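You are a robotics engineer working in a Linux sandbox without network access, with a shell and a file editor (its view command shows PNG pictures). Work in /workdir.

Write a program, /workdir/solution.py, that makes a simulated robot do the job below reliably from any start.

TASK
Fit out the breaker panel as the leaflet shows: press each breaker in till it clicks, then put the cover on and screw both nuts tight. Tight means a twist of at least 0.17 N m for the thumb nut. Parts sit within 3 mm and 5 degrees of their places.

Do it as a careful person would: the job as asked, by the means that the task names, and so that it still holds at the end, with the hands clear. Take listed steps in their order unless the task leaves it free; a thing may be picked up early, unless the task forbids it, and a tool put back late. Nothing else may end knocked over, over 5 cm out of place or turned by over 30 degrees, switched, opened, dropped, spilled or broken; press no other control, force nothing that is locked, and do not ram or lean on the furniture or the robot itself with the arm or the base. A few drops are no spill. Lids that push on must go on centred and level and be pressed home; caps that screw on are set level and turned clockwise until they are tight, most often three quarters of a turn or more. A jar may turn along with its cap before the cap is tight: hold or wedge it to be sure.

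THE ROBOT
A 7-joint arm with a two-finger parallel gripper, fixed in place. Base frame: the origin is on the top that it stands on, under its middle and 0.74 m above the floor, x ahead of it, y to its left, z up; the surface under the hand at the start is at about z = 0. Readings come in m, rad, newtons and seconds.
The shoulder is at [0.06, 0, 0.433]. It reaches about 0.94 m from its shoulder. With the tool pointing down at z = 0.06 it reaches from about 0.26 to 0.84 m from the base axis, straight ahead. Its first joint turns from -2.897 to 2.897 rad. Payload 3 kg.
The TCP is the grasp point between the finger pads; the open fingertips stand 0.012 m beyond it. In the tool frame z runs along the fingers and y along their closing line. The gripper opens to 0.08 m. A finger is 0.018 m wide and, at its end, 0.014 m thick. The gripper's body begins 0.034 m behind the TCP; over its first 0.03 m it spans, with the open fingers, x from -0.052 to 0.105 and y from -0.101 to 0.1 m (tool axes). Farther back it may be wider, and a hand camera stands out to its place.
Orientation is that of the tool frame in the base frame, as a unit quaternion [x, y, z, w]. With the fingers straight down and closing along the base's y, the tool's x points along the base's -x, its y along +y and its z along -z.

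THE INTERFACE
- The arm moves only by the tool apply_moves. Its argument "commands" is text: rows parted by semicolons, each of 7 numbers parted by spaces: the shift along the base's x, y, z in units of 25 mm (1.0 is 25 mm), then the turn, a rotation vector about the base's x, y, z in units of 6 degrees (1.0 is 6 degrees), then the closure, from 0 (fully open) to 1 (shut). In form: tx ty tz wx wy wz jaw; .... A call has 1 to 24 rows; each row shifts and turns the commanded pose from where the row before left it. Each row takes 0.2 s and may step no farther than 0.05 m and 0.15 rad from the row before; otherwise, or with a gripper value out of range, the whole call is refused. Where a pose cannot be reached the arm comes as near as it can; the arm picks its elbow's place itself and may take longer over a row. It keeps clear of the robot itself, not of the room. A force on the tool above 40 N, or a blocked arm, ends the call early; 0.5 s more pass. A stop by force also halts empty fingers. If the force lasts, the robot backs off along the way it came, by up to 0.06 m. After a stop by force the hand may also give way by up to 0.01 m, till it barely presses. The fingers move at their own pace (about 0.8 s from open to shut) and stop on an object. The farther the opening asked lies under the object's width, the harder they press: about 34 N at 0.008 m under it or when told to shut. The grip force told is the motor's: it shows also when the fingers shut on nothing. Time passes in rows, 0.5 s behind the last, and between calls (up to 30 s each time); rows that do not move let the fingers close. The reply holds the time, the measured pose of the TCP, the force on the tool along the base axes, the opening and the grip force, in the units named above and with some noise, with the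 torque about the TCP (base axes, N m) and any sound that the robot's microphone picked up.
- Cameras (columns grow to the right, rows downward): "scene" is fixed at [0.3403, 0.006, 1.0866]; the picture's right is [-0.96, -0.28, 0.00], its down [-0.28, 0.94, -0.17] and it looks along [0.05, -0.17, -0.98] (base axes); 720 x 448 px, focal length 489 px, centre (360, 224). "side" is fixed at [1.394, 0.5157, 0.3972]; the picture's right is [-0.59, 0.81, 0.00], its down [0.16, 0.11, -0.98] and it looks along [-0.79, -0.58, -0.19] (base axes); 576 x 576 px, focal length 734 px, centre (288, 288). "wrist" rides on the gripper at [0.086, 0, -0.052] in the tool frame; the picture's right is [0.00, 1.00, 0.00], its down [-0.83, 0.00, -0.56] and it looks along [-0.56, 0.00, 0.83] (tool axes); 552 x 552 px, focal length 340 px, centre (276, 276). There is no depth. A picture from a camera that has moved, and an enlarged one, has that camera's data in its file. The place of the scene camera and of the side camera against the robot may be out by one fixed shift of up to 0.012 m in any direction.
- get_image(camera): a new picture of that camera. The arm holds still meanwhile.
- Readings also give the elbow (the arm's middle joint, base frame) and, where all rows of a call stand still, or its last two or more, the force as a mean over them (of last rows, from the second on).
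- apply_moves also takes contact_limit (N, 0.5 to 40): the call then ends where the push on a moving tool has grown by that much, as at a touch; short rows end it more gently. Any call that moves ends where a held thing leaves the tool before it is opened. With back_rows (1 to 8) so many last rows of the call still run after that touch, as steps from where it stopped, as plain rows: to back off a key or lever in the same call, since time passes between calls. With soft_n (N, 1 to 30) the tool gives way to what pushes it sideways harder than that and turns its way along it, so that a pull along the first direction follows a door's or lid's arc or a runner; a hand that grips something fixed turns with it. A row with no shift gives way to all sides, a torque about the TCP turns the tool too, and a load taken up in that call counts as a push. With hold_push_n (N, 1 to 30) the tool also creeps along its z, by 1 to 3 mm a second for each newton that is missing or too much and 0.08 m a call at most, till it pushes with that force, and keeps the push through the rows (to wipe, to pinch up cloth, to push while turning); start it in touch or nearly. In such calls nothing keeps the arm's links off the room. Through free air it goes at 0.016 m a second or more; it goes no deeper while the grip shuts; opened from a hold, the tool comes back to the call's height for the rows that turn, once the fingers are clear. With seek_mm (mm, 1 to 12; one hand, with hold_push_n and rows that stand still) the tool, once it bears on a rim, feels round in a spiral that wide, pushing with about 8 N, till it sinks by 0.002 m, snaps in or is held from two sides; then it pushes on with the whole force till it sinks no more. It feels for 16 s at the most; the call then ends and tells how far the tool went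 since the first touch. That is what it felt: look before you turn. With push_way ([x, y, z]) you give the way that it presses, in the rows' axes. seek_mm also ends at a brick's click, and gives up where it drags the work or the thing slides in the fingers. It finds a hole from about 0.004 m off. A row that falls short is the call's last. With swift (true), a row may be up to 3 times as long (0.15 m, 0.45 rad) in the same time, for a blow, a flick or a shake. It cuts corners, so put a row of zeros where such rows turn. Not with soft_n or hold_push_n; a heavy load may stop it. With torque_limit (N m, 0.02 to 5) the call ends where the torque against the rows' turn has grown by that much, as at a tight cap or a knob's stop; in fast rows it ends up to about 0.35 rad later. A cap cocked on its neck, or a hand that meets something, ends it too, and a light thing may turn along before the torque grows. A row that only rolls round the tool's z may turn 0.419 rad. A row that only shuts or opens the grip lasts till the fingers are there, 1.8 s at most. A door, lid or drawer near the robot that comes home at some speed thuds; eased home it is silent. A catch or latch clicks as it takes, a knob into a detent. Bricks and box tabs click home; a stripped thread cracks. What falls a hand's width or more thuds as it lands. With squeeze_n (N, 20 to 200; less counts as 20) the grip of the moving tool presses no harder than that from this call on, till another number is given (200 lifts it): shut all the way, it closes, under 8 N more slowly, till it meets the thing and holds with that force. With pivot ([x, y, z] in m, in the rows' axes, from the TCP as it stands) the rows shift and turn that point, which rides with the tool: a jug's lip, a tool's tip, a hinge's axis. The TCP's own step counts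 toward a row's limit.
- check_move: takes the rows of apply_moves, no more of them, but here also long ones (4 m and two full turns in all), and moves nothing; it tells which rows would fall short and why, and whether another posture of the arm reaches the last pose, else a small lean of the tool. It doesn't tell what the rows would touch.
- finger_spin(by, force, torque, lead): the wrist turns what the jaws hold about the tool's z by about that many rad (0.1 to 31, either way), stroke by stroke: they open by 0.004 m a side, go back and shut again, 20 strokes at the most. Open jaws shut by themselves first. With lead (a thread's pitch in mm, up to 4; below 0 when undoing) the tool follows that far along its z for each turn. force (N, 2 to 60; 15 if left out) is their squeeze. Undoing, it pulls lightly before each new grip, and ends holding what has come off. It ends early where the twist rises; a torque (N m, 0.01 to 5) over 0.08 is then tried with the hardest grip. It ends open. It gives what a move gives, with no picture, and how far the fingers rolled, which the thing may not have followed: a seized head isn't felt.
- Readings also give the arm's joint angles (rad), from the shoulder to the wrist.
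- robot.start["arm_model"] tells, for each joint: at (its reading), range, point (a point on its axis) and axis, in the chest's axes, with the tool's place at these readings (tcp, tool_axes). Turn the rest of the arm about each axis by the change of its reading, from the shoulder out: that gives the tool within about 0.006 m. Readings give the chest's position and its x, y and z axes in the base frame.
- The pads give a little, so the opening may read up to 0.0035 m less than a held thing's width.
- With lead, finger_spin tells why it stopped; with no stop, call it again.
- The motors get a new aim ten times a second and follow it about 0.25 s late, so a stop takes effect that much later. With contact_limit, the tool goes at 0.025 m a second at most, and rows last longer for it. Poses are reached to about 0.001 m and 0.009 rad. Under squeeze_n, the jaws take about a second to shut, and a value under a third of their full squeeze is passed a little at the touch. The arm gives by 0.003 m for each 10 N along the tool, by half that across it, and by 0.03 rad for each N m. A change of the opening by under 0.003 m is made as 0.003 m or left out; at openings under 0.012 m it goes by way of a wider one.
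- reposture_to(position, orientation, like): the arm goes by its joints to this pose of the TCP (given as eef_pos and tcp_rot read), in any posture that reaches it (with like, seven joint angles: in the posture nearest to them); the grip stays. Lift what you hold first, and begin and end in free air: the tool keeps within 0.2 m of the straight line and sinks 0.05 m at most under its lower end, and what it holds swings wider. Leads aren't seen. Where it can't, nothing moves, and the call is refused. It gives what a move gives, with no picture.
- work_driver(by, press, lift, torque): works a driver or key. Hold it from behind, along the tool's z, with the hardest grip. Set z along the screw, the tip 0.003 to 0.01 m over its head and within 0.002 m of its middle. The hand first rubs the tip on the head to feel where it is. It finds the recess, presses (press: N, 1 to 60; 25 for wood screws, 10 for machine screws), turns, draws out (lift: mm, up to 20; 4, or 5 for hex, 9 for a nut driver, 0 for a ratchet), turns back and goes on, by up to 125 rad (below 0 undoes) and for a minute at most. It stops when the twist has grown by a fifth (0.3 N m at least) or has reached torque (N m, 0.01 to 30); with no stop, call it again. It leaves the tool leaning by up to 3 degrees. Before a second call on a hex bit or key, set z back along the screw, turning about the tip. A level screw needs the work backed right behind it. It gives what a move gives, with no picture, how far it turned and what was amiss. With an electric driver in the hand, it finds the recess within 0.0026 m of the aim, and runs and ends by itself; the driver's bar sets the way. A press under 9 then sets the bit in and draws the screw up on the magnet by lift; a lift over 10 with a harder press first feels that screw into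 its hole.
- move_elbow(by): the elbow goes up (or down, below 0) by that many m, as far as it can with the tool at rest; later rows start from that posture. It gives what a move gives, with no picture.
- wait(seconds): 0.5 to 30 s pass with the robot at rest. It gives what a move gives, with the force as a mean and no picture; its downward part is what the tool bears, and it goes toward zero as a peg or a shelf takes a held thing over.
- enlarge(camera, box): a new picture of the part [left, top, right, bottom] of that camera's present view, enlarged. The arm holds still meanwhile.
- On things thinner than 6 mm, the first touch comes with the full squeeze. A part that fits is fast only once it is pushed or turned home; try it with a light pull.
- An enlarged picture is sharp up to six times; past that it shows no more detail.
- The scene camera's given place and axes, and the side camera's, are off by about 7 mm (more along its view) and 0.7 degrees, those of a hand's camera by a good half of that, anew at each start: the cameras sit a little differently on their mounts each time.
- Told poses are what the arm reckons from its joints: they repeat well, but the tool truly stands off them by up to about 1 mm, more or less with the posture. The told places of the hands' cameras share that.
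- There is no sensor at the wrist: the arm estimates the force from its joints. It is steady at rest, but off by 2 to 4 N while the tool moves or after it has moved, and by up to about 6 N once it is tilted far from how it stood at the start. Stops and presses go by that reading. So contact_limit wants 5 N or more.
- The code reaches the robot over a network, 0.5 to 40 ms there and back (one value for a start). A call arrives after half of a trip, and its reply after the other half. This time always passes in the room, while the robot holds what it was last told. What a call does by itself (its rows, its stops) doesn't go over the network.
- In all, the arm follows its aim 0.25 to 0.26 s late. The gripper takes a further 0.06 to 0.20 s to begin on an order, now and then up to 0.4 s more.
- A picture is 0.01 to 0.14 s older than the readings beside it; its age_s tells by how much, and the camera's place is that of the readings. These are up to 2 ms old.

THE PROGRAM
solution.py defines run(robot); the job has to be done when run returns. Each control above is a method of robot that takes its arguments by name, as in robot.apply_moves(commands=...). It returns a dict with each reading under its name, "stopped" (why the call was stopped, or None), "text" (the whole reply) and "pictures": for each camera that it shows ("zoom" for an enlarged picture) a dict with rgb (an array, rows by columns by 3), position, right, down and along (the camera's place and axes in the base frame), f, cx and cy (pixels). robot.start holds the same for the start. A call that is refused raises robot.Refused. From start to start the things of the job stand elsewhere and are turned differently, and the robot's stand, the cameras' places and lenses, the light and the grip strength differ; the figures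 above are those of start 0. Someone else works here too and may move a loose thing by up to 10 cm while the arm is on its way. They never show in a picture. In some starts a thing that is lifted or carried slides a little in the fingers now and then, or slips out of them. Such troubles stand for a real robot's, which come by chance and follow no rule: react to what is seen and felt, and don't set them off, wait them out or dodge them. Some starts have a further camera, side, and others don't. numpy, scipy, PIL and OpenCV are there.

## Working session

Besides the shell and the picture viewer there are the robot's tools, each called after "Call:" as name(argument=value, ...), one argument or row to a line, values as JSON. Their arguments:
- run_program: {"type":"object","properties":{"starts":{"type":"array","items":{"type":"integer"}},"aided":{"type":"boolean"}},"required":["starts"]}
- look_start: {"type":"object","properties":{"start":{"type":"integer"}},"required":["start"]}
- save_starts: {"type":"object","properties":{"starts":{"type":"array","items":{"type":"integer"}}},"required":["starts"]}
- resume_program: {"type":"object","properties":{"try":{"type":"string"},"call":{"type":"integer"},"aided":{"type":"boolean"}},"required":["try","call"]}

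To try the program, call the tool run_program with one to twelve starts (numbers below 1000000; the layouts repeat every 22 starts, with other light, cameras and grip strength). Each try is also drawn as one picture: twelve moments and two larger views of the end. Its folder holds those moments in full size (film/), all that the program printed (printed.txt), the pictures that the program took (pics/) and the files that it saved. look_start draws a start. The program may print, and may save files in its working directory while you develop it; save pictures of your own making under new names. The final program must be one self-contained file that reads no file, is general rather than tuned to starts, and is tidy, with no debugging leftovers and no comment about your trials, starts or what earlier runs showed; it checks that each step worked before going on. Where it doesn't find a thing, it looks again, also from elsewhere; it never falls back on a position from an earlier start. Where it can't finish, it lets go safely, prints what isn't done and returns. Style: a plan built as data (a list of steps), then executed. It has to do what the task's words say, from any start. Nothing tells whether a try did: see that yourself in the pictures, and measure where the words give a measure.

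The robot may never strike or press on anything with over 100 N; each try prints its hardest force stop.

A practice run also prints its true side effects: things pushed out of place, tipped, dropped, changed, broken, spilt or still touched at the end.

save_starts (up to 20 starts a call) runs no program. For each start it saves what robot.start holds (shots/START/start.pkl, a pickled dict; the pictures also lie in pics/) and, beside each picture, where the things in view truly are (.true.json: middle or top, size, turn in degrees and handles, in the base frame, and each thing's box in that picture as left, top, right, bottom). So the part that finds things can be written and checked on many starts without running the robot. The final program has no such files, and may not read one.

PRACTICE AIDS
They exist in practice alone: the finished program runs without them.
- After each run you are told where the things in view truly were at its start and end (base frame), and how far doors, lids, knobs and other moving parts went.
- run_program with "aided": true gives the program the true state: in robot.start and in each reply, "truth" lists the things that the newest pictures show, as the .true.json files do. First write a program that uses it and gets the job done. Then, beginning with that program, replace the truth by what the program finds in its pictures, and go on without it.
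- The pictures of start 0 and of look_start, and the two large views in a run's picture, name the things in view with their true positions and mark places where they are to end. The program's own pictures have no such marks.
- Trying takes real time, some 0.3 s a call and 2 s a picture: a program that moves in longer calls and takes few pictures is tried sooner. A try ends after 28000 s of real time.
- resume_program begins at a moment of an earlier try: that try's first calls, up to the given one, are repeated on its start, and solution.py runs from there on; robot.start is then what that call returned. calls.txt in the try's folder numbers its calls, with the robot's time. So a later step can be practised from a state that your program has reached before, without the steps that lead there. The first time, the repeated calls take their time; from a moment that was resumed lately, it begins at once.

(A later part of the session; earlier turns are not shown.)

```bash
cd /workdir && cat src/a_head.py src/b_shapes.py src/c_vision.py
```

```text
"""Fit out the breaker panel: press in six breakers, put the cover on, tighten two thumb nuts.

Lengths are metres and poses are 4 x 4 matrices. The wrist camera is calibrated on the panel,
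every part is located by fitting an edge model of it to pictures, and every hand pose is checked
against a box model of the table top and a model of the arm before the arm goes there.
"""
import re
from contextlib import suppress
from copy import copy
from dataclasses import dataclass, replace
from functools import cache, cached_property
from itertools import combinations, product

import cv2
import numpy as np
from scipy.sparse.csgraph import dijkstra
from scipy.spatial import ConvexHull
from scipy.spatial.transform import Rotation

MM = 0.001
DEG = np.pi / 180
X, Y, Z = np.eye(3)


class Trouble(Exception):
    """A step did not work."""


class Lost(Trouble):
    """A part is no longer known to be at the pose that it still has."""

    def __init__(self, part, how):
        super().__init__(f"the {part.kind} part {how}")
        self.part = part


# ---------------------------------------------------------------- poses

def unit(v):
    return np.asarray(v, float) / np.linalg.norm(v)


def frame(position=(0, 0, 0), axes=None):
    pose = np.eye(4)
    pose[:3, 3] = position
    if axes is not None:
        pose[:3, :3] = axes
    return pose


def shift(x=0.0, y=0.0, z=0.0):
    return frame((x, y, z))


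def turn(axis, angle):
    return frame(axes=Rotation.from_rotvec(np.asarray(axis, float) * angle).as_matrix())


def twist(six):
    """The pose made of a shift and a rotation vector."""
    return frame(six[:3], cv2.Rodrigues(np.asarray(six[3:], float))[0])


def flat(x, y, yaw, z=0.0):
    return shift(x, y, z) @ turn(Z, yaw)


def inverse(pose):
    return frame(-pose[:3, :3].T @ pose[:3, 3], pose[:3, :3].T)


def carry(pose, points):
    return np.asarray(points, float) @ pose[:3, :3].T + pose[:3, 3]


def rotation_vector(axes):
    return Rotation.from_matrix(axes).as_rotvec()


def apart(a, b):
    """Distance and angle between two poses."""
    cosine = (np.trace(a[:3, :3].T @ b[:3, :3]) - 1) / 2
    return np.linalg.norm(a[:3, 3] - b[:3, 3]), np.arccos(np.clip(cosine, -1, 1))


def near(a, b, distance, angle):
    off, askew = apart(a, b)
    return off <= distance and askew <= angle


def between(a, b, share):
    swing = rotation_vector(b[:3, :3] @ a[:3, :3].T) * share
    return frame(a[:3, 3] + share * (b[:3, 3] - a[:3, 3]),
                 Rotation.from_rotvec(swing).as_matrix() @ a[:3, :3])


def heading(v):
    return np.arctan2(v[1], v[0])


def levelled(pose, z=0.0):
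    return flat(*pose[:2, 3], heading(pose[:3, 0]), z)


# ---------------------------------------------------------------- the kit (figures in mm)

def box(x0, x1, y0, y1, z0, z1):
    return np.array([[x0, y0, z0], [x1, y1, z1]]) * MM


def corners(solid):
    return np.array(list(product(*np.transpose(solid))))


def line(a, b):
    return [np.array([a, b]) * MM]


def outline(points):
    points = np.array(points) * MM
    return list(np.stack([points, np.roll(points, -1, 0)], 1))


def rectangle(x0, x1, y0, y1, z):
    return outline([(x0, y0, z), (x1, y0, z), (x1, y1, z), (x0, y1, z)])


def ring(centre, radius, u=X, v=Y, sides=12):
    angles = np.arange(sides)[:, None] * 2 * np.pi / sides
    radius *= 1 + (np.pi / sides) ** 2 / 3
    return outline(np.array(centre) + radius * (np.cos(angles) * u + np.sin(angles) * v))


def uprights(xs, ys, z0, z1):
    return [line((x, y, z0), (x, y, z1))[0] for x in xs for y in ys]


@dataclass
class Shape:
    edges: list                                  # what shows in a picture
    solids: list                                 # what hides edges
    hull: list                                   # what the hand keeps clear of
    rounded: int = 0                             # so many of the first edges are not sharp

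    @property
    def middle(self):
        return (np.min(self.hull, (0, 1)) + np.max(self.hull, (0, 1))) / 2


PITCH = 25.4 * MM
TRAY_Z = 13.2 * MM
RIM_Z = 66.3 * MM
STUDS = {"front": (-80, -61), "back": (50, 61)}
SHOULDER_Z = 52 * MM
RIVETS = ((28, 22), (27, 44), (-12, 44), (-28, 20))
PLATE = 2 * MM
COVER_REST = box(-118, 118, -55, 55, -18, 0)
COVER_REST_Z = 18 * MM
HANDLE_Y = -52 * MM
STICKER = (45, 105.2, -68.9, -40.8)
NUT_RADIUS = 12.1 * MM
NUT_HEIGHT = 14 * MM
NUT_FLIP = shift(z=18 * MM) @ turn(X, np.pi)
NUT_GRIP = 15.5 * MM     # the TCP over the foot of a nut that is turned


def panel_shape():
    edges = (rectangle(-119, 119, -78, 78, 66.3) + rectangle(-116, 116, -75, 75, 66.3)
             + rectangle(-119, 119, -78, 78, 0) + rectangle(-100.2, 100.2, 17.8, 32.2, 13.4)
             + rectangle(-39.8, 89.8, -65.9, -57.1, 17) + rectangle(-101.7, 101.7, 45.7, 62.1, 3.6))
    solids = [box(-119, 119, -78, -75, 0, 66.3), box(-119, 119, 75, 78, 0, 66.3),
              box(-119, -116, -78, 78, 0, 66.3), box(116, 119, -78, 78, 0, 66.3),
              box(-119, 119, -78, 78, -5, 3.6), box(-39.8, 89.8, -65.9, -57.1, 0, 17)]
    solids += [box(-108, 108, -43, -38.5, 0, 20), box(-108, 108, 38.5, 43, 0, 20),
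               box(-108, -102, -43, 43, 0, 20), box(102, 108, -43, 43, 0, 20)]
    hull = solids[:4] + [box(-119, 119, -78, 78, 0, 23), box(-141, 141, -12, 12, 0, 2), box(-136, 136, -5, 5, 0, 4.7)]
    for x in (np.arange(8) - 3.5) * PITCH / MM:
        solids.append(box(x - 1.3, x + 1.3, 17, 33, 0, 23))
    for x, y in STUDS.values():
        inner, outer = np.sign(y) * 52, np.sign(y) * 75
        edges += rectangle(x - 11, x + 11, inner, outer, 66.3) + ring((x, y, 79.5), 2)
        fittings = [box(x - 11, x + 11, *sorted((inner, outer)), 64, 66.3),
                    box(x - 2.7, x + 2.7, y - 2.7, y + 2.7, 60, 79.3)]
        solids += fittings
        hull += fittings
    return Shape(edges, solids, hull)


def breaker_shape(poles):
    """Origin under the middle, x across, y towards the bus bar, z towards the toggle."""
    half = poles * 12.7 - 0.45
    toggle = poles * 12.7 - 8.7
    solids = [box(-half, half, -38, 38, 0, 52), box(-half, half, -22, 22, 52, 64.7),
              box(-toggle, toggle, -3, 5, 64.7, 74)]
    side = half - 0.15
    rounded = (rectangle(-side, side, -37.8, 37.8, 51.8) + rectangle(-side, side, -37.8, 37.8, 1.6)
               + uprights((-side, side), (-37.8, 37.8), 3, 52)
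               + rectangle(-side, side, -21.9, 21.9, 64.5) + uprights((-side, side), (-21.9, 21.9), 52, 64))
    sharp = [line((-half, y, 52), (half, y, 52))[0] for y in (-22, 22)]
    for x, (y, z) in product((-half - 0.1, half + 0.1), RIVETS):
        sharp += ring((x, y, z), 2.15, Y, Z)
    return Shape(rounded + sharp, solids, solids, len(rounded))


def cover_shape():
    rounded = (rectangle(-120.9, 120.9, -79.9, 79.9, 1.9) + rectangle(-120.9, 120.9, -79.9, 79.9, 0.1)
               + rectangle(-103, 103, -23.7, 23.7, 1.9) + rectangle(-103, 103, -23.7, 23.7, 0.1)
               + rectangle(-19.6, 19.6, -57.7, -46.3, 23.4) + uprights((-19.6, 19.6), (-57.7, -46.3), 4, 22))
    sharp = rectangle(-101.2, 101.2, 26.6, 39.7, 2) + rectangle(*STICKER, 2)
    for x, y in STUDS.values():
        sharp += ring((x, y, 2), 3.6)
    solids = [box(-121, 121, -80, -23.7, 0, 2), box(-121, 121, 23.7, 80, 0, 2),
              box(-121, -103, -80, 80, 0, 2), box(103, 121, -80, 80, 0, 2), box(-20, 20, -58, -46, 0, 24)]
    return Shape(rounded + sharp, solids, [box(-121, 121, -80, 80, 0, 2), solids[-1]], len(rounded))


def nut_shape():
    """Origin under the collar, which goes against the cover."""
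    edges = [edge for z, radius, sides in ((14, 3.1, 12), (14, 11.9, 24), (4, 11.9, 24), (0, 6.85, 16), (0, 3.1, 12))
             for edge in ring((0, 0, z), radius, sides=sides)]
    solids = [box(-x, x, -y, y, 4, 14) for x, y in ((11.7, 3.2), (10.5, 6), (8.6, 8.6), (6, 10.5), (3.2, 11.7))]
    return Shape(edges, solids + [box(-4.8, 4.8, -4.8, 4.8, 0, 4)], [box(-12.5, 12.5, -12.5, 12.5, 0, 14)])


def leaflet_shape():
    """The printed face, x across it and y up it from the middle of its foot."""
    edges = rectangle(-210, 210, 0, 303, 0) + rectangle(-202, 202, 7, 273, 0) + line((-202, 140, 0), (202, 140, 0))
    for x in (-101, 0, 101):
        edges += line((x, 7, 0), (x, 273, 0))
    return Shape(edges, [box(-210, 210, 0, 303, -3, 0)], [box(-214, 214, -4, 307, -150, 4)])


LEAFLET = leaflet_shape()
LEAFLET_LEAN = turn(X, 60 * DEG)
PANEL = panel_shape()
COVER = cover_shape()
NUT = nut_shape()
POLES = {"red": 2, "yellow": 2, "green": 1, "blue": 1}
BREAKERS = {colour: breaker_shape(poles) for colour, poles in POLES.items()}
SHAPES = {**BREAKERS, "cover": COVER, "nut": NUT}
KIT = {"cover": 1, "red": 1, "yellow": 1, "green": 2, "blue": 2, "nut": 2}


# ---------------------------------------------------------------- pictures and edge fitting

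def hidden(points, eye, solids):
    """Which points lie behind one of the boxes, seen from the eye."""
    solids = np.asarray(solids) + [[0.3 * MM], [-0.3 * MM]]
    way = eye - points
    way[np.abs(way) < 1e-9] = 1e-9
    enter, leave = 0.0, 1.0
    for k in range(3):
        low, high = ((solids[:, side, k, None] - points[:, k]) / way[:, k] for side in (0, 1))
        enter, leave = np.maximum(enter, np.minimum(low, high)), np.minimum(leave, np.maximum(low, high))
    return (enter < leave).any(0)


def ramp(value, low, high):
    return np.clip((value - low) / (high - low), 0, 1)


class View:
    """A picture, its camera, and the things that block its sight as (pose, boxes)."""

    def __init__(self, picture, cast=0.0):
        rgb = np.asarray(picture["rgb"], np.float32)
        self.size = np.array(rgb.shape[1::-1])
        self.cast = cast
        self.focal = float(picture["f"])
        self.centre = np.array([picture["cx"], picture["cy"]], float)
        axes = np.array([picture["right"], picture["down"], picture["along"]]).T
        self.told = frame(picture["position"], Rotation.from_matrix(axes).as_matrix())
        self.pose = self.told
        self.levers = None      # how errors of the camera's mount and of the arm's joints shift and turn it
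        self.blinds = []
        smooth = cv2.GaussianBlur(rgb, (0, 0), 0.7)
        self.tone = np.sqrt(smooth + 8)
        red, green, blue = np.log(smooth + 12).transpose(2, 0, 1)
        # Lightness, red against blue, and green against both: a colour cast only shifts these.
        self.tint = np.dstack([(red + green + blue) / 3, red - blue, 2 * green - red - blue])

    @property
    def eye(self):
        return self.pose[:3, 3]

    @cached_property
    def colours(self):
        """How much each pixel looks like each kind of part, and like a breaker's grey body."""
        light, warm, green = (self.tint - np.float32(self.cast)).transpose(2, 0, 1)
        gold = ramp(green, 0.17, 0.37) * ramp(warm, 0.5, 0.8)
        bounce = 0.17 * ramp(-light, -4.3, -3.8)      # a face in the shade takes on the table's colour
        return {"red": ramp(-green, 0.3, 0.5), "green": ramp(green, 0.25, 0.45) * ramp(-warm, -0.5, -0.3),
                "blue": ramp(-warm, 0.28, 0.52) * ramp(-green, -0.4, -0.2), "yellow": gold, "nut": gold, "cover": gold,
                "body": ramp(bounce - warm, -0.24, -0.1) * ramp(warm, -0.6, -0.4) * ramp(-np.abs(green), -0.4, -0.25)}

    def correct(self, errors):
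        self.pose = self.told @ twist(self.levers @ errors)

    def within(self, pose):
        """The same view, told in the frame of a pose."""
        moved = copy(self)
        moved.pose = inverse(pose) @ self.pose
        moved.blinds = [(inverse(pose) @ place, solids) for place, solids in self.blinds]
        return moved

    def project(self, points):
        local = carry(inverse(self.pose), points)
        return self.centre + self.focal * local[..., :2] / np.maximum(local[..., 2:], 1e-4)

    def on_level(self, pixels, z):
        pixels = np.asarray(pixels, float)
        rays = np.concatenate([(pixels - self.centre) / self.focal, np.ones(pixels.shape[:-1] + (1,))], -1)
        rays = rays @ self.pose[:3, :3].T
        return self.eye + rays * (z - self.eye[2]) / np.minimum(rays[..., 2:], -1e-3)

    def scale(self, point):
        """Pixels to the metre at that point."""
        return self.focal / max((point - self.eye) @ self.pose[:3, 2], 0.02)

    def shows(self, points, blinds=(), border=2):
        pixels = self.project(points)
        seen = ((pixels > border) & (pixels < self.size - border)).all(-1)
        for pose, solids in [*self.blinds, *blinds]:
            back = inverse(pose)
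            seen &= ~hidden(carry(back, points), carry(back, self.eye), solids)
        return seen

    def read(self, image, pixels, smoothing=cv2.INTER_LINEAR):
        grid = np.clip(np.asarray(pixels) - 0.5, -10, 10000).astype(np.float32)
        grid = grid if grid.ndim == 3 else grid[:, None]
        values = cv2.remap(image, grid[..., 0], grid[..., 1], smoothing, borderMode=cv2.BORDER_REPLICATE)
        return values if np.ndim(pixels) == 3 else values[:, 0]


def match_edges(view, shape, pose, reach, blinds):
    """Points on the model's visible edges with the picture's edge that lies within reach of each."""
    edges = carry(pose, shape.edges)
    ends = view.project(edges)
    counts = np.clip(np.linalg.norm(ends[:, 1] - ends[:, 0], axis=1) / 4, 1, 70).astype(int)
    which = np.repeat(np.arange(len(edges)), counts)
    share = np.concatenate([(np.arange(n) + 0.5) / n for n in counts])[:, None]
    span = edges[which, 1] - edges[which, 0]
    points = edges[which, 0] + share * span
    seen = view.shows(points, [(pose, shape.solids), *blinds], reach + 2)
    points, span, rounded = points[seen], span[seen], which[seen] < shape.rounded
    if len(points) < 8:
        return None
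    pixels = view.project(points)
    along = view.project(points + 1e-3 * span) - pixels
    along /= np.linalg.norm(along, axis=1, keepdims=True) + 1e-12
    across = along[:, ::-1] * [-1, 1]
    steps = np.arange(-reach - 1, reach + 1.01, 0.5)
    track = pixels[:, None] + steps[:, None] * across[:, None]
    profile = sum(view.read(view.tone, track + side * along[:, None], cv2.INTER_CUBIC) for side in (-1.3, 0, 1.3))
    slope = np.linalg.norm(profile[:, 2:] - profile[:, :-2], axis=2) / 3
    inner, steps = slope[:, 1:-1], steps[2:-2]
    merit = np.sqrt(inner) * np.exp(-(steps / reach) ** 2) * (inner >= slope[:, :-2]) * (inner > slope[:, 2:])
    best, rows = merit.argmax(1), np.arange(len(points))
    before, peak, after = slope[rows, best], slope[rows, best + 1], slope[rows, best + 2]
    aside = steps[best] + np.clip(0.25 * (before - after) / np.minimum(before - 2 * peak + after, -1e-6), -0.5, 0.5)
    weight = ramp(peak, 0.1, 0.45) * (merit.max(1) > 0)
    model, eye = carry(inverse(pose), points), carry(inverse(pose), view.eye)
    # Where a rounded edge is not an outline, its place in the picture depends on the light.
    trust = np.where(rounded & hidden(model + 0.03 * (model - eye), eye, shape.solids), 0.1, 1)
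    return model, pixels + aside[:, None] * across, across, weight, trust


def edge_errors(view, pose, matches):
    """Misses in pixels, and how they change as the thing or the camera shifts and turns."""
    model, found, across = matches[:3]
    points = carry(pose, model)
    local = carry(inverse(view.pose), points)
    flat_on = local[:, :2] / local[:, 2:]
    miss = ((view.centre + view.focal * flat_on - found) * across).sum(1)
    pull = np.column_stack([across, -(across * flat_on).sum(1)]) * view.focal / local[:, 2:]
    in_base = pull @ view.pose[:3, :3].T
    return (miss, np.hstack([in_base, np.cross(points - pose[:3, 3], in_base)]),
            -np.hstack([pull, np.cross(local, pull)]))


def nudged(pose, six):
    """The pose shifted and turned about its own origin, along the base's axes."""
    return frame(pose[:3, 3] + six[:3], twist(six)[:3, :3] @ pose[:3, :3])


def offset(pose, goal):
    """The shift and turn that nudge a pose onto the goal."""
    return np.r_[goal[:3, 3] - pose[:3, 3], rotation_vector(goal[:3, :3] @ pose[:3, :3].T)]


@dataclass
class Fit:
    pose: np.ndarray
    support: float = 0.0     # share of the visible model edges that the picture confirms
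    points: int = 0


def leeway(slide, spin, rise=0.3 * MM, tilt=0.2 * DEG):
    return np.array([slide, slide, rise, tilt, tilt, spin])


def fit(views, shape, start, slack, blinds=(), reach=4 * MM, first=None, pivot=None):
    """Move a model onto the edges in the pictures; slack is how far the start may be off, at the pivot if one is given."""
    change, result, lever = np.zeros(6) if first is None else offset(start, first), Fit(start), np.eye(6)
    if pivot is not None:
        lever[:3, 3:] = np.cross(np.eye(3), pivot - start[:3, 3]).T
    stiffness = lever.T @ np.diag(4 / slack ** 2) @ lever
    for share in (1, 0.7, 0.45, 0.3, 0.2, 0.1, 0):
        pose = nudged(start, change)
        reaches = [np.clip(round(share * reach * v.scale(pose[:3, 3])), 2, 30) for v in views]
        found = [(v, r, match_edges(v, shape, pose, r, blinds)) for v, r in zip(views, reaches)]
        found = [entry for entry in found if entry[2]]
        if not found:
            return Fit(start)
        for _ in range(3):
            normal, pull, hits = stiffness, stiffness @ change, []
            for view, pixels, matches in found:
                miss, by_pose, _ = edge_errors(view, nudged(start, change), matches)
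                weight = matches[3] * matches[4] / (1 + (miss / (0.3 * pixels)) ** 2)
                normal = normal + by_pose.T @ (by_pose * weight[:, None])
                pull = pull + by_pose.T @ (weight * miss)
                hits.append(matches[3] * (np.abs(miss) < max(0.9, 0.4 * MM * view.scale(pose[:3, 3]))))
            change = change - np.linalg.solve(normal, pull)
        hits = np.concatenate(hits)
        result = Fit(nudged(start, change), hits.mean(), len(hits))
    return result


def best_fit(fits):
    return max(fits, key=lambda result: result.support * min(result.points, 100), default=Fit(np.eye(4)))


def search(views, shape, start, slack, blinds=(), hops=(9, 6, 3)):
    """Like fit, with fresh tries round the best one, since edges lie side by side."""
    best = fit(views, shape, start, slack, blinds, hops[0] * MM)
    for hop in np.array(hops) * MM:
        ways = [way * side for way in best.pose[:3, :3].T for side in (-1, 1) if np.abs(way) @ slack[:3] > hop / 2]
        if best.support < 0.9:
            best = best_fit([best, *(fit(views, shape, start, slack, blinds, 0.7 * hop, shift(*hop * way) @ best.pose)
                                     for way in ways)])
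    return best


def calibrate(views, panel):
    """The errors of the wrist camera's mount and of the joints, the panel's pose, and how many views of it agree."""
    stiffness = 4 / np.r_[leeway(0.05, 0.2, 1.5 * MM, PT * DEG), [6 * MM] * 2, 12 * MM, [0.6 * DEG] * 3, [PJ * DEG] * 7,
                          np.tile([PO * 0.1 * MM] * 3 + [PO * 0.02 * DEG] * 3, len(views))] ** 2
    state, fits, matches = np.zeros(len(stiffness)), [Fit(panel)] * len(views), [None] * len(views)
    errors = state[6:19]
    for _ in range(2):
        for k, view in enumerate(views):
            view.correct(errors)
            if fits[k].support < 0.82:
                again = search([view], PANEL, nudged(panel, state[:6]), leeway(0.03, 0.1, 0.012, 1 * DEG))
                if again.support > fits[k].support and again.points > 150:
                    fits[k], matches[k] = again, match_edges(view, PANEL, again.pose, 2, ())
        good = [k for k, each in enumerate(fits) if each.support > max(0.6, 0.87 * best_fit(fits).support)]
        for spread in (30, 10, 3, 1, 0.5, 0.5, 0.5):
            normal, pull = np.diag(stiffness), stiffness * state
            for k in good:
                view, own = views[k], slice(19 + 6 * k, 25 + 6 * k)
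                view.pose = view.told @ twist(view.levers @ errors + state[own])
                miss, by_pose, by_camera = edge_errors(view, nudged(panel, state[:6]), matches[k])
                slopes = np.zeros((len(miss), len(state)))
                slopes[:, :6], slopes[:, 6:19], slopes[:, own] = by_pose, by_camera @ view.levers, by_camera
                weight = matches[k][3] / (1 + (miss / spread) ** 2)
                normal += slopes.T @ (slopes * weight[:, None])
                pull += slopes.T @ (weight * miss)
            state -= np.linalg.solve(normal, pull)
    for view in views:
        view.correct(errors)
    return errors, nudged(panel, state[:6]), len(good)
```

```bash
cd /workdir && cat src/e_arm.py src/f_hand.py
```

```text
# ---------------------------------------------------------------- clearances and the arm's geometry

FAR = 40 * MM            # clearances are not told apart beyond this
FULL_GAP = 80 * MM
TIP = 12 * MM            # the fingertips beyond the TCP
CAMERA = shift(0.0864, 0, -0.052) @ turn(Y, -34.22 * DEG) @ turn(Z, np.pi / 2)
DOWN = turn(Y, np.pi)    # fingers straight down, the camera on the base's -x side
PALM = [box(-21, 21, -102, 102, -70, -35), box(-25, 25, -104, 106, -135, -70), box(-46, 46, -46, 46, -170, -100),
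        box(-45, 45, -92, 0, -150, -105), box(-53, -29, -18, 18, -84, -45), box(74, 108, -16, 16, -86, -48),
        box(25, 80, -10, 10, -102, -72)]
POLE = box(-205, -125, 155, 235, 100, 1000)
FIXTURES = [box(-1500, 1500, -1500, 1500, -100, 0), box(-1500, 1500, -1500, 1500, 930, 1000),     # table, cameras
            box(-210, 152, -122, 236, 0, 103), box(-100, 138, -100, 100, 100, 245),                # pedestal, foot
            box(-15, 135, -75, 75, 245, 500), POLE]                                                # column, pole


def fingers(gap, widest=None):
    """The two fingers at this gap, or all that they sweep between it and the widest."""
    inner, outer = gap / MM / 2, (widest or gap) / MM / 2
    return [box(-half, half, *sorted((side * (inner + near_side), side * (outer + far_side))), z0, z1)
            for side in (-1, 1) for half, near_side, far_side, z0, z1 in
            ((9, 0, 14.5, -7, 9), (6.5, 0, 14.5, 9, TIP / MM), (10.5, 8, 26, -35, -7))]


def spread(solids):
    """Boxes as poses of their middles and half sizes."""
    solids = np.asarray(solids)
    poses = np.tile(np.eye(4), (len(solids), 1, 1))
    poses[:, :3, 3] = solids.mean(1)
    return poses, (solids[:, 1] - solids[:, 0]) / 2


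class Obstacles:
    """Boxes in the room, given as (pose, boxes)."""

    def __init__(self, things):
        self.poses = np.concatenate([pose @ spread(solids)[0] for pose, solids in things])
        self.half = np.concatenate([spread(solids)[1] for _, solids in things])

    def distances(self, points):
        local = np.einsum("nki,kij->nkj", points[:, None] - self.poses[:, :3, 3], self.poses[:, :3, :3])
        return np.linalg.norm(np.maximum(np.abs(local) - self.half, 0), axis=2)

    def clearance(self, poses, solids, grip=np.eye(4)):
        """For each pose, how far at least the boxes that ride on it stay from the obstacles."""
        poses = np.reshape(poses, (-1, 4, 4))
        if len(poses) > 400:
            return np.concatenate([self.clearance(poses[k:k + 400], solids, grip) for k in range(0, len(poses), 400)])
        own, half = spread(solids)
        riding = (poses[:, None] @ (grip @ own)).reshape(-1, 4, 4)
        half = np.tile(half, (len(poses), 1))
        mine, theirs = np.nonzero(self.distances(riding[:, :3, 3]) < np.linalg.norm(half, axis=1)[:, None] + FAR)
        a, b, back = half[mine], self.half[theirs], riding[mine, :3, :3].transpose(0, 2, 1)
        axes = back @ self.poses[theirs, :3, :3]
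        gone = np.einsum("nij,nj->ni", back, self.poses[theirs, :3, 3] - riding[mine, :3, 3])
        size = np.abs(axes)
        gaps = [np.abs(gone) - a - np.einsum("nij,nj->ni", size, b),
                np.abs(np.einsum("nij,ni->nj", axes, gone)) - b - np.einsum("nij,ni->nj", size, a)]
        for i, j, k in ((0, 1, 2), (1, 2, 0), (2, 0, 1)):
            reach = (a[:, [j]] * size[:, k] + a[:, [k]] * size[:, j]
                     + np.roll(b, -1, 1) * np.roll(size[:, i], -2, 1) + np.roll(b, -2, 1) * np.roll(size[:, i], -1, 1))
            gap = np.abs(gone[:, [k]] * axes[:, j] - gone[:, [j]] * axes[:, k]) - reach
            length = np.sqrt(np.maximum(1 - axes[:, i] ** 2, 1e-9))
            gaps.append(np.where(length > 0.01, gap / length, -1))
        result = np.full(len(poses), FAR)
        np.minimum.at(result, mine // len(own), np.hstack(gaps).max(1))
        return result


class Arm:
    """Forward and inverse kinematics, for many postures at a time."""

    def __init__(self, start):
        model = start["arm_model"]
        chest = frame(start["chest position"], np.transpose(start["chest axes"]))
        self.rest = np.array(model["at"])
        self.low, self.high = np.transpose(model["range"]) + [[0.1], [-0.1]]
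        self.low[3] = 0.62      # short of the outstretched elbow
        self.points = carry(chest, model["point"])
        self.axes = np.array([unit(chest[:3, :3] @ axis) for axis in model["axis"]])
        self.tool = chest @ frame(model["tcp"], Rotation.from_matrix(np.transpose(model["tool_axes"])).as_matrix())
        elbow, wrist, flange = self.points[[3, 4, 6]]
        hinge, forearm, side, spindle = self.axes[3:]
        head = flange + (wrist - flange) @ spindle * spindle
        balls = [(3, elbow + k * hinge, 0.07) for k in (-0.05, 0.05)]
        balls += [(4, wrist - k * forearm, 0.065) for k in (0.36, 0.29, 0.22)]
        balls += [(4, wrist - k * forearm + 0.07 * side, 0.058) for k in (0.15, 0.08, 0)]
        balls += [(5, wrist, 0.06), (5, (wrist + head) / 2, 0.058)]
        balls += [(5, head + k * spindle, 0.052) for k in (-0.04, 0.03)]
        self.ball_links, self.ball_centres, self.ball_radii = map(np.array, zip(*balls))

    def links(self, joints):
        changes = np.reshape(joints, (-1, 7)) - self.rest
        turns = Rotation.from_rotvec((changes[..., None] * self.axes).reshape(-1, 3)).as_matrix().reshape(-1, 7, 3, 3)
        links = np.tile(np.eye(4), (len(changes), 7, 1, 1))
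        links[..., :3, :3] = turns
        links[..., :3, 3] = self.points - np.einsum("nkij,kj->nki", turns, self.points)
        for k in range(1, 7):
            links[:, k] = links[:, k - 1] @ links[:, k]
        return links

    def tools(self, joints):
        return self.links(joints)[:, 6] @ self.tool

    def levers(self, joints, pose):
        """How a pose that rides on the tool shifts and turns, along its own axes, as each joint turns."""
        links = inverse(pose) @ self.links(joints)[0]
        axes = np.einsum("kij,kj->ki", links[:, :3, :3], self.axes)
        points = np.einsum("kij,kj->ki", links[:, :3, :3], self.points) + links[:, :3, 3]
        return np.hstack([np.cross(points, axes), axes]).T

    def balls(self, joints):
        """The centres of the balls that stand for the arm, from the elbow to the hand."""
        links = self.links(joints)[:, self.ball_links]
        return np.einsum("nkij,kj->nki", links[..., :3, :3], self.ball_centres) + links[..., :3, 3]

    def clearance(self, joints, obstacles):
        centres = self.balls(joints)
        gaps = obstacles.distances(centres.reshape(-1, 3)).min(1).reshape(len(centres), -1) - self.ball_radii
        return gaps.min(1)

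    def spare_reach(self, tools):
        """How much farther the wrist could be from the shoulder, at these poses of the tool."""
        shoulder, elbow, wrist = self.points[[1, 3, 4]]
        lever = carry(inverse(self.tool), wrist)
        x, y, z = np.einsum("nji,nj->in", tools[:, :3, :3], shoulder - tools[:, :3, 3])
        needed = np.hypot(np.hypot(x, y) - np.hypot(*lever[:2]), z - lever[2])
        return np.linalg.norm(elbow - shoulder) + np.linalg.norm(wrist - elbow) - needed

    def strain(self, joints):
        """How awkward postures are: near a stop, or with the elbow swung out."""
        room = np.minimum(joints - self.low, self.high - joints)
        return (np.maximum(1 - room / 0.35, 0) ** 2).sum(-1) + 0.6 * joints[..., 2] ** 2

    def solve(self, goals, seeds, steps=60, relax=1.0):
        """Postures for the goals, and whether each is reached; relax draws them to easy ones."""
        joints = np.array(seeds, float).reshape(-1, 7)
        goals = np.reshape(goals, (-1, 4, 4))
        for step in range(steps + 1):
            links = self.links(joints)
            tools = links[:, 6] @ self.tool
            swing = rotation_vector(goals[:, :3, :3] @ tools[:, :3, :3].transpose(0, 2, 1))
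            error = np.hstack([goals[:, :3, 3] - tools[:, :3, 3], 0.25 * swing])
            if step == steps:
                return joints, np.linalg.norm(error, axis=1) < 0.5 * MM
            axes = np.einsum("nkij,kj->nki", links[..., :3, :3], self.axes)
            points = np.einsum("nkij,kj->nki", links[..., :3, :3], self.points) + links[..., :3, 3]
            slopes = np.dstack([np.cross(axes, tools[:, None, :3, 3] - points), 0.25 * axes])
            wish = 0.3 * (np.maximum(self.low + 0.35 - joints, 0) - np.maximum(joints - self.high + 0.35, 0))
            wish[:, 2] -= 0.1 * joints[:, 2]
            wish *= relax * (step < steps - 12)
            free = np.ones_like(joints)
            for _ in range(2):
                moving = slopes * free[..., None]
                rest = error - np.einsum("nki,nk->ni", moving, wish)
                square = moving.transpose(0, 2, 1) @ moving + 1e-4 * np.eye(6)
                change = free * wish + (moving @ np.linalg.solve(square, rest[..., None]))[..., 0]
                free *= ~((joints <= self.low) & (change < 0) | (joints >= self.high) & (change > 0))
            change /= np.maximum(np.abs(change).max(1, keepdims=True) / 0.35, 1)
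            joints = np.clip(joints + change, self.low, self.high)

    def nearest(self, goals, joints):
        """The postures for the goals that lie next to these."""
        return self.solve(goals, joints, 20, 0)[0]

    def postures(self, goals, obstacles, room=15 * MM, onward=()):
        """The easiest clear posture for each goal and its strain, which is infinite where there is none.

        Each of the onward lists holds poses that must lie a small move of the joints away.
        """
        goals = np.reshape(goals, (-1, 4, 4))
        seeds = np.array([(-0.2 * roll, 0.3, 0, 2.2, roll, bend, spin) for spin in (-2.3, 0.7)
                          for roll, bend in ((0, 0.4), (-1.4, 0.9), (1.4, 0.9), (-2.6, 0.3), (2.6, 0.3))])
        count, seeds = len(seeds), np.tile(seeds, (len(goals), 1, 1))
        wrists = goals[:, :3, 3] - 0.2 * goals[:, :3, 2] - self.points[0]
        seeds[..., 0] += np.arctan2(wrists[:, 1], wrists[:, 0])[:, None]
        joints, reached = self.solve(np.repeat(goals, count, 0), seeds, 50)
        strain = np.where(reached & (self.clearance(joints, obstacles) > room), self.strain(joints), np.inf)
        for poses in onward:
            some = np.flatnonzero(np.isfinite(strain))
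            if len(some):
                ends, reached = self.solve(np.asarray(poses)[some // count], joints[some], 14, 0)
                change = np.abs(ends - joints[some]).max(1)
                reached &= (change < 0.8) & (self.clearance(ends, obstacles) > room)
                strain[some] += np.where(reached, 3 * np.maximum(change - 0.3, 0), np.inf)
        strain = strain.reshape(-1, count)
        return joints.reshape(-1, count, 7)[np.arange(len(goals)), strain.argmin(1)], strain.min(1)


# ---------------------------------------------------------------- moving and looking

HOVER = 75 * MM          # this far back from a grip, the wrist camera looks right at it
ROOM = 25 * MM           # kept round the arm on its longer ways
LOAD_ROOM = 12 * MM      # and round what it carries
BRINK = 0.18             # a part that falls farther inside the table's edge than this stays on the table
GIVE = 0.22 * MM         # for each newton of a push: less than the arm gives, so that easing off never pulls


@dataclass
class Load:
    part: object
    pose: np.ndarray     # in the tool's frame
    taken: object        # the hold by which it was picked up


class Hand:
    """The robot's controls in terms of poses."""

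    def __init__(self, robot):
        self.robot = robot
        self.arm = Arm(robot.start)
        self.random = np.random.default_rng(0)
        self.errors = np.zeros(13)  # six in the wrist camera's told place, and one in each joint's reading
        self.cast = np.zeros(3)     # the tint that the wrist camera gives to grey
        self.closure = 0.0
        self.load = None
        self.latched = False        # a catch was heard to take, and not to let go since
        self.note(robot.start)
        told = View(robot.start["pictures"]["wrist"]).told @ inverse(CAMERA)
        self.bias = shift(*self.pose[:3, 3] - told[:3, 3])      # between the camera's told place and the tool's

    def reckon(self, told):
        """Work out the tool's true pose from its told one."""
        self.pose = told @ twist(self.arm.levers(self.joints, told) @ self.errors[6:])

    def note(self, reply):
        self.reply = reply
        self.joints = np.array(reply["joint angles"], float)
        self.reckon(frame(reply["eef_pos"], Rotation.from_quat(reply["tcp_rot"]).as_matrix()))
        self.gap = float(reply["finger_gap"])
        self.force = np.array(reply["ft_force"], float)
        sounds = reply.get("text", "").partition("heard:")[2].partition("\n")[0]
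        for sound in re.findall("snap|click|pop", sounds):
            self.latched = sound != "pop"
        return reply.get("stopped")

    def check(self, reply):
        """Note a reply and make sure that the load is still held; tells why the call was stopped, if it was."""
        stopped = self.note(reply)
        if self.load and stopped:
            self.note(self.robot.wait(seconds=0.6))
        slack = "left the tool" in (stopped or "") or self.reply["gripper_force"] < 1
        if self.load and (slack or self.gap < self.load.taken.grip.width - 6 * MM):
            load, self.load = self.load, None
            load.part.pose = self.pose @ load.pose
            raise Lost(load.part, "has fallen")
        return stopped

    def send(self, steps, **options):
        """Run rows, each a shift and a rotation vector; tells why they were stopped, if they were."""
        rows = [" ".join(f"{value:.4f}" for value in (*step[:3] / (25 * MM), *step[3:] / (6 * DEG), self.closure))
                for step in steps]
        for first in range(0, len(rows), 24):
            stopped = self.check(self.robot.apply_moves(commands="; ".join(rows[first:first + 24]), **options))
            if stopped:
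                return stopped
        return None

    def move(self, goal, stride=15 * MM, **options):
        """Go straight to the goal."""
        way = offset(self.pose, goal)
        count = int(max(np.linalg.norm(way[:3]) / stride, np.linalg.norm(way[3:]) / 0.08)) + 1
        return self.send([way / count] * count + [np.zeros(6)], **options)

    def lower(self, goal, stride):
        """Go to the goal or till something is touched; tells how high over the goal the tool then is."""
        for _ in range(3):
            before = self.pose
            stopped = self.move(goal, stride, contact_limit=6)
            if not stopped or near(self.pose, before, 2 * MM, 1) or near(self.pose, goal, 4 * MM, 1):
                break
        return self.pose[2, 3] - goal[2, 3]

    def ease(self):
        """Take back most of the arm's push."""
        self.send([np.r_[max(self.force[2], 0) * GIVE * Z, 0, 0, 0], np.zeros(6)])

    def open(self, gap=FULL_GAP):
        self.closure = float(np.clip(1 - gap / FULL_GAP, 0, 1))
        self.load = None
        self.send([np.zeros(6)] * 3)

    def shut(self, squeeze=200):
        self.closure = 1.0
        self.send([np.zeros(6)] * 4, squeeze_n=squeeze)

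    def clearance(self, joints, obstacles):
        tools = self.arm.tools(joints)
        room = np.minimum(self.arm.clearance(joints, obstacles), obstacles.clearance(tools, PALM + fingers(self.gap)))
        if self.load:
            room = np.minimum(room, obstacles.clearance(tools, self.load.part.shape.hull, self.load.pose) * ROOM / LOAD_ROOM)
        return room

    def waypoints(self, ends, obstacles):
        """Clear postures that may lie on a way between two, which come first."""
        tools, blend = self.arm.tools(ends), np.linspace(*ends, 7)[1:6]
        inward = -np.c_[tools[:, :2, 3], np.zeros(2)]
        raised = [self.arm.nearest([shift(*(rise * Z + pull * way)) @ tool for tool, way in zip(tools, inward)], ends)
                  for rise, pull in ((0.04, 0), (0.1, 0), (0.1, 0.1), (0.2, 0.1), (0.3, -0.2), (0.02, 0), (0.065, 0))]
        shares = self.random.random((40, 1))
        scattered = [a + shares * (b - a) + self.random.normal(0, 0.2, (40, 7)) * self.random.random((40, 1)) * 2
                     for a, b in raised[1:4:2]]
        straight = [between(*tools, share) for share in np.arange(1, 6) / 6]
        series = [shift(z=rise) @ straight for rise in (0, 0.015, 0.04)]
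        for rise, places in product((0.01, 0.04), (straight, tools[[1] * 5])):
            series.append([frame(place[:3, 3] + rise * Z, tool[:3, :3])
                           for place, tool in zip(places, self.arm.tools(blend))])
        direct = [self.arm.nearest(goals, blend) for goals in series]
        nodes = np.clip(np.concatenate(raised + direct + scattered), self.arm.low, self.arm.high)
        needed = min(ROOM, self.clearance(ends, obstacles).min())
        return np.concatenate([ends, nodes[self.clearance(nodes, obstacles) > needed]])

    def route(self, goal, obstacles, depth):
        """Postures from here to the goal posture, with clear ways between them; none if these waypoints give no way."""
        ends = np.array([self.joints, goal])
        tools, tight, nodes = self.arm.tools(ends), self.clearance(ends, obstacles), self.waypoints(ends, obstacles)
        lengths = 0.2 + np.linalg.norm((nodes[:, None] - nodes) * [1, 1.5, 1, 1, 0.5, 0.5, 0.3], axis=2)
        if self.load:      # is carried low and well inside the table, as it may fall
            track = np.array([self.arm.tools(way)[:, :3, 3].reshape(*lengths.shape, 3)
                              for way in np.linspace(nodes[:, None], nodes[None], 5)])
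            lengths += 8 * np.linalg.norm(np.diff(track, axis=0), axis=3).sum(0)
            lengths *= 1 + (12 * np.maximum(track[..., 2] - 0.1, 0) + 30 * np.maximum(BRINK - depth(track), 0)).mean(0)
        clear = {}

        def passable(a, b):
            if (a, b) not in clear:
                way = np.linspace(nodes[a], nodes[b], int(np.abs(nodes[b] - nodes[a]).max() / 0.03) + 2)
                gone = np.linalg.norm(self.arm.tools(way)[:, None, :3, 3] - tools[:, :3, 3], axis=2)
                needed = np.minimum(ROOM, (tight - 2 * MM + 0.08 * gone).min(1))
                clear[a, b] = (self.clearance(way, obstacles) > needed).all()
            lengths[a, b] *= clear[a, b]
            return clear[a, b]

        for _ in range(400):
            before, path = dijkstra(lengths, indices=0, return_predecessors=True)[1], [1]
            while path[0] > 0:
                path.insert(0, before[path[0]])
            if path[0] < 0:
                break
            if all(passable(a, b) for a, b in zip(path, path[1:])):
                return list(nodes[path])
        return []

    def reposture(self, joints, halvings=4):
        """Go to a posture that is not far off, in smaller steps where the arm declines that."""
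        tool = self.arm.tools(joints)[0]
        try:
            stopped = self.check(self.robot.reposture_to(position=tool[:3, 3].tolist(), like=joints.tolist(),
                                                         orientation=Rotation.from_matrix(tool[:3, :3]).as_quat().tolist()))
        except self.robot.Refused as refusal:
            dbg('Refused', halvings, self.joints, joints) if halvings < 3 else None
            if not halvings:
                raise Trouble(f"the arm declines its way: {refusal}") from None
            self.reposture((self.joints + joints) / 2, halvings - 1)
            return self.reposture(joints, halvings - 1)
        if stopped:
            raise Trouble(f"the arm was stopped on its way: {stopped}")

    def travel(self, goal, obstacles, depth=None):
        """Go to a posture round the obstacles; with a load slowly, and minding its depth inside the table's edges."""
        path = next(filter(None, (self.route(goal, obstacles, depth) for _ in range(4))), None)
        if not path:
            raise Trouble("no clear way for the arm")
        for a, b in zip(path, path[1:]):
            count = (np.abs(b - a) / [0.5, 0.5, 0.5, 0.5, 1, 1, 1.5]).max()
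            if self.load:
                track = self.arm.tools(np.linspace(a, b, 9))[:, :3, 3]
                count = max(count, np.linalg.norm(np.diff(track, axis=0), axis=1).sum() / (35 * MM))
            for joints in np.linspace(a, b, int(count) + 2)[1:]:
                self.reposture(joints)

    def view(self, picture):
        """A picture from the wrist, which also tells the tool's pose more finely than the readings do."""
        view = View(picture, self.cast)
        view.told = self.bias @ view.told
        view.levers = np.hstack([np.eye(6), self.arm.levers(self.joints, view.told)])
        view.correct(self.errors)
        self.reckon(view.told @ inverse(CAMERA))
        view.blinds = [(self.pose, [solid + [[-1.5 * MM], [1.5 * MM]] for solid in fingers(self.gap)])]
        return view

    def look(self):
        return self.view(self.robot.get_image(camera="wrist")["pictures"]["wrist"])

    def zoom(self, wide, point, size):
        """An enlargement of the wide view, of a square of this size round a point."""
        half = np.clip(size / 2 * wide.scale(point), wide.size[0] / 12, wide.size.min() / 2)
        middle = np.clip(wide.project(point), half, wide.size - half)
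        square = [int(round(value)) for value in (*(middle - half), *(middle + half))]
        return self.view(self.robot.enlarge(camera="wrist", box=square)["pictures"]["zoom"])
```

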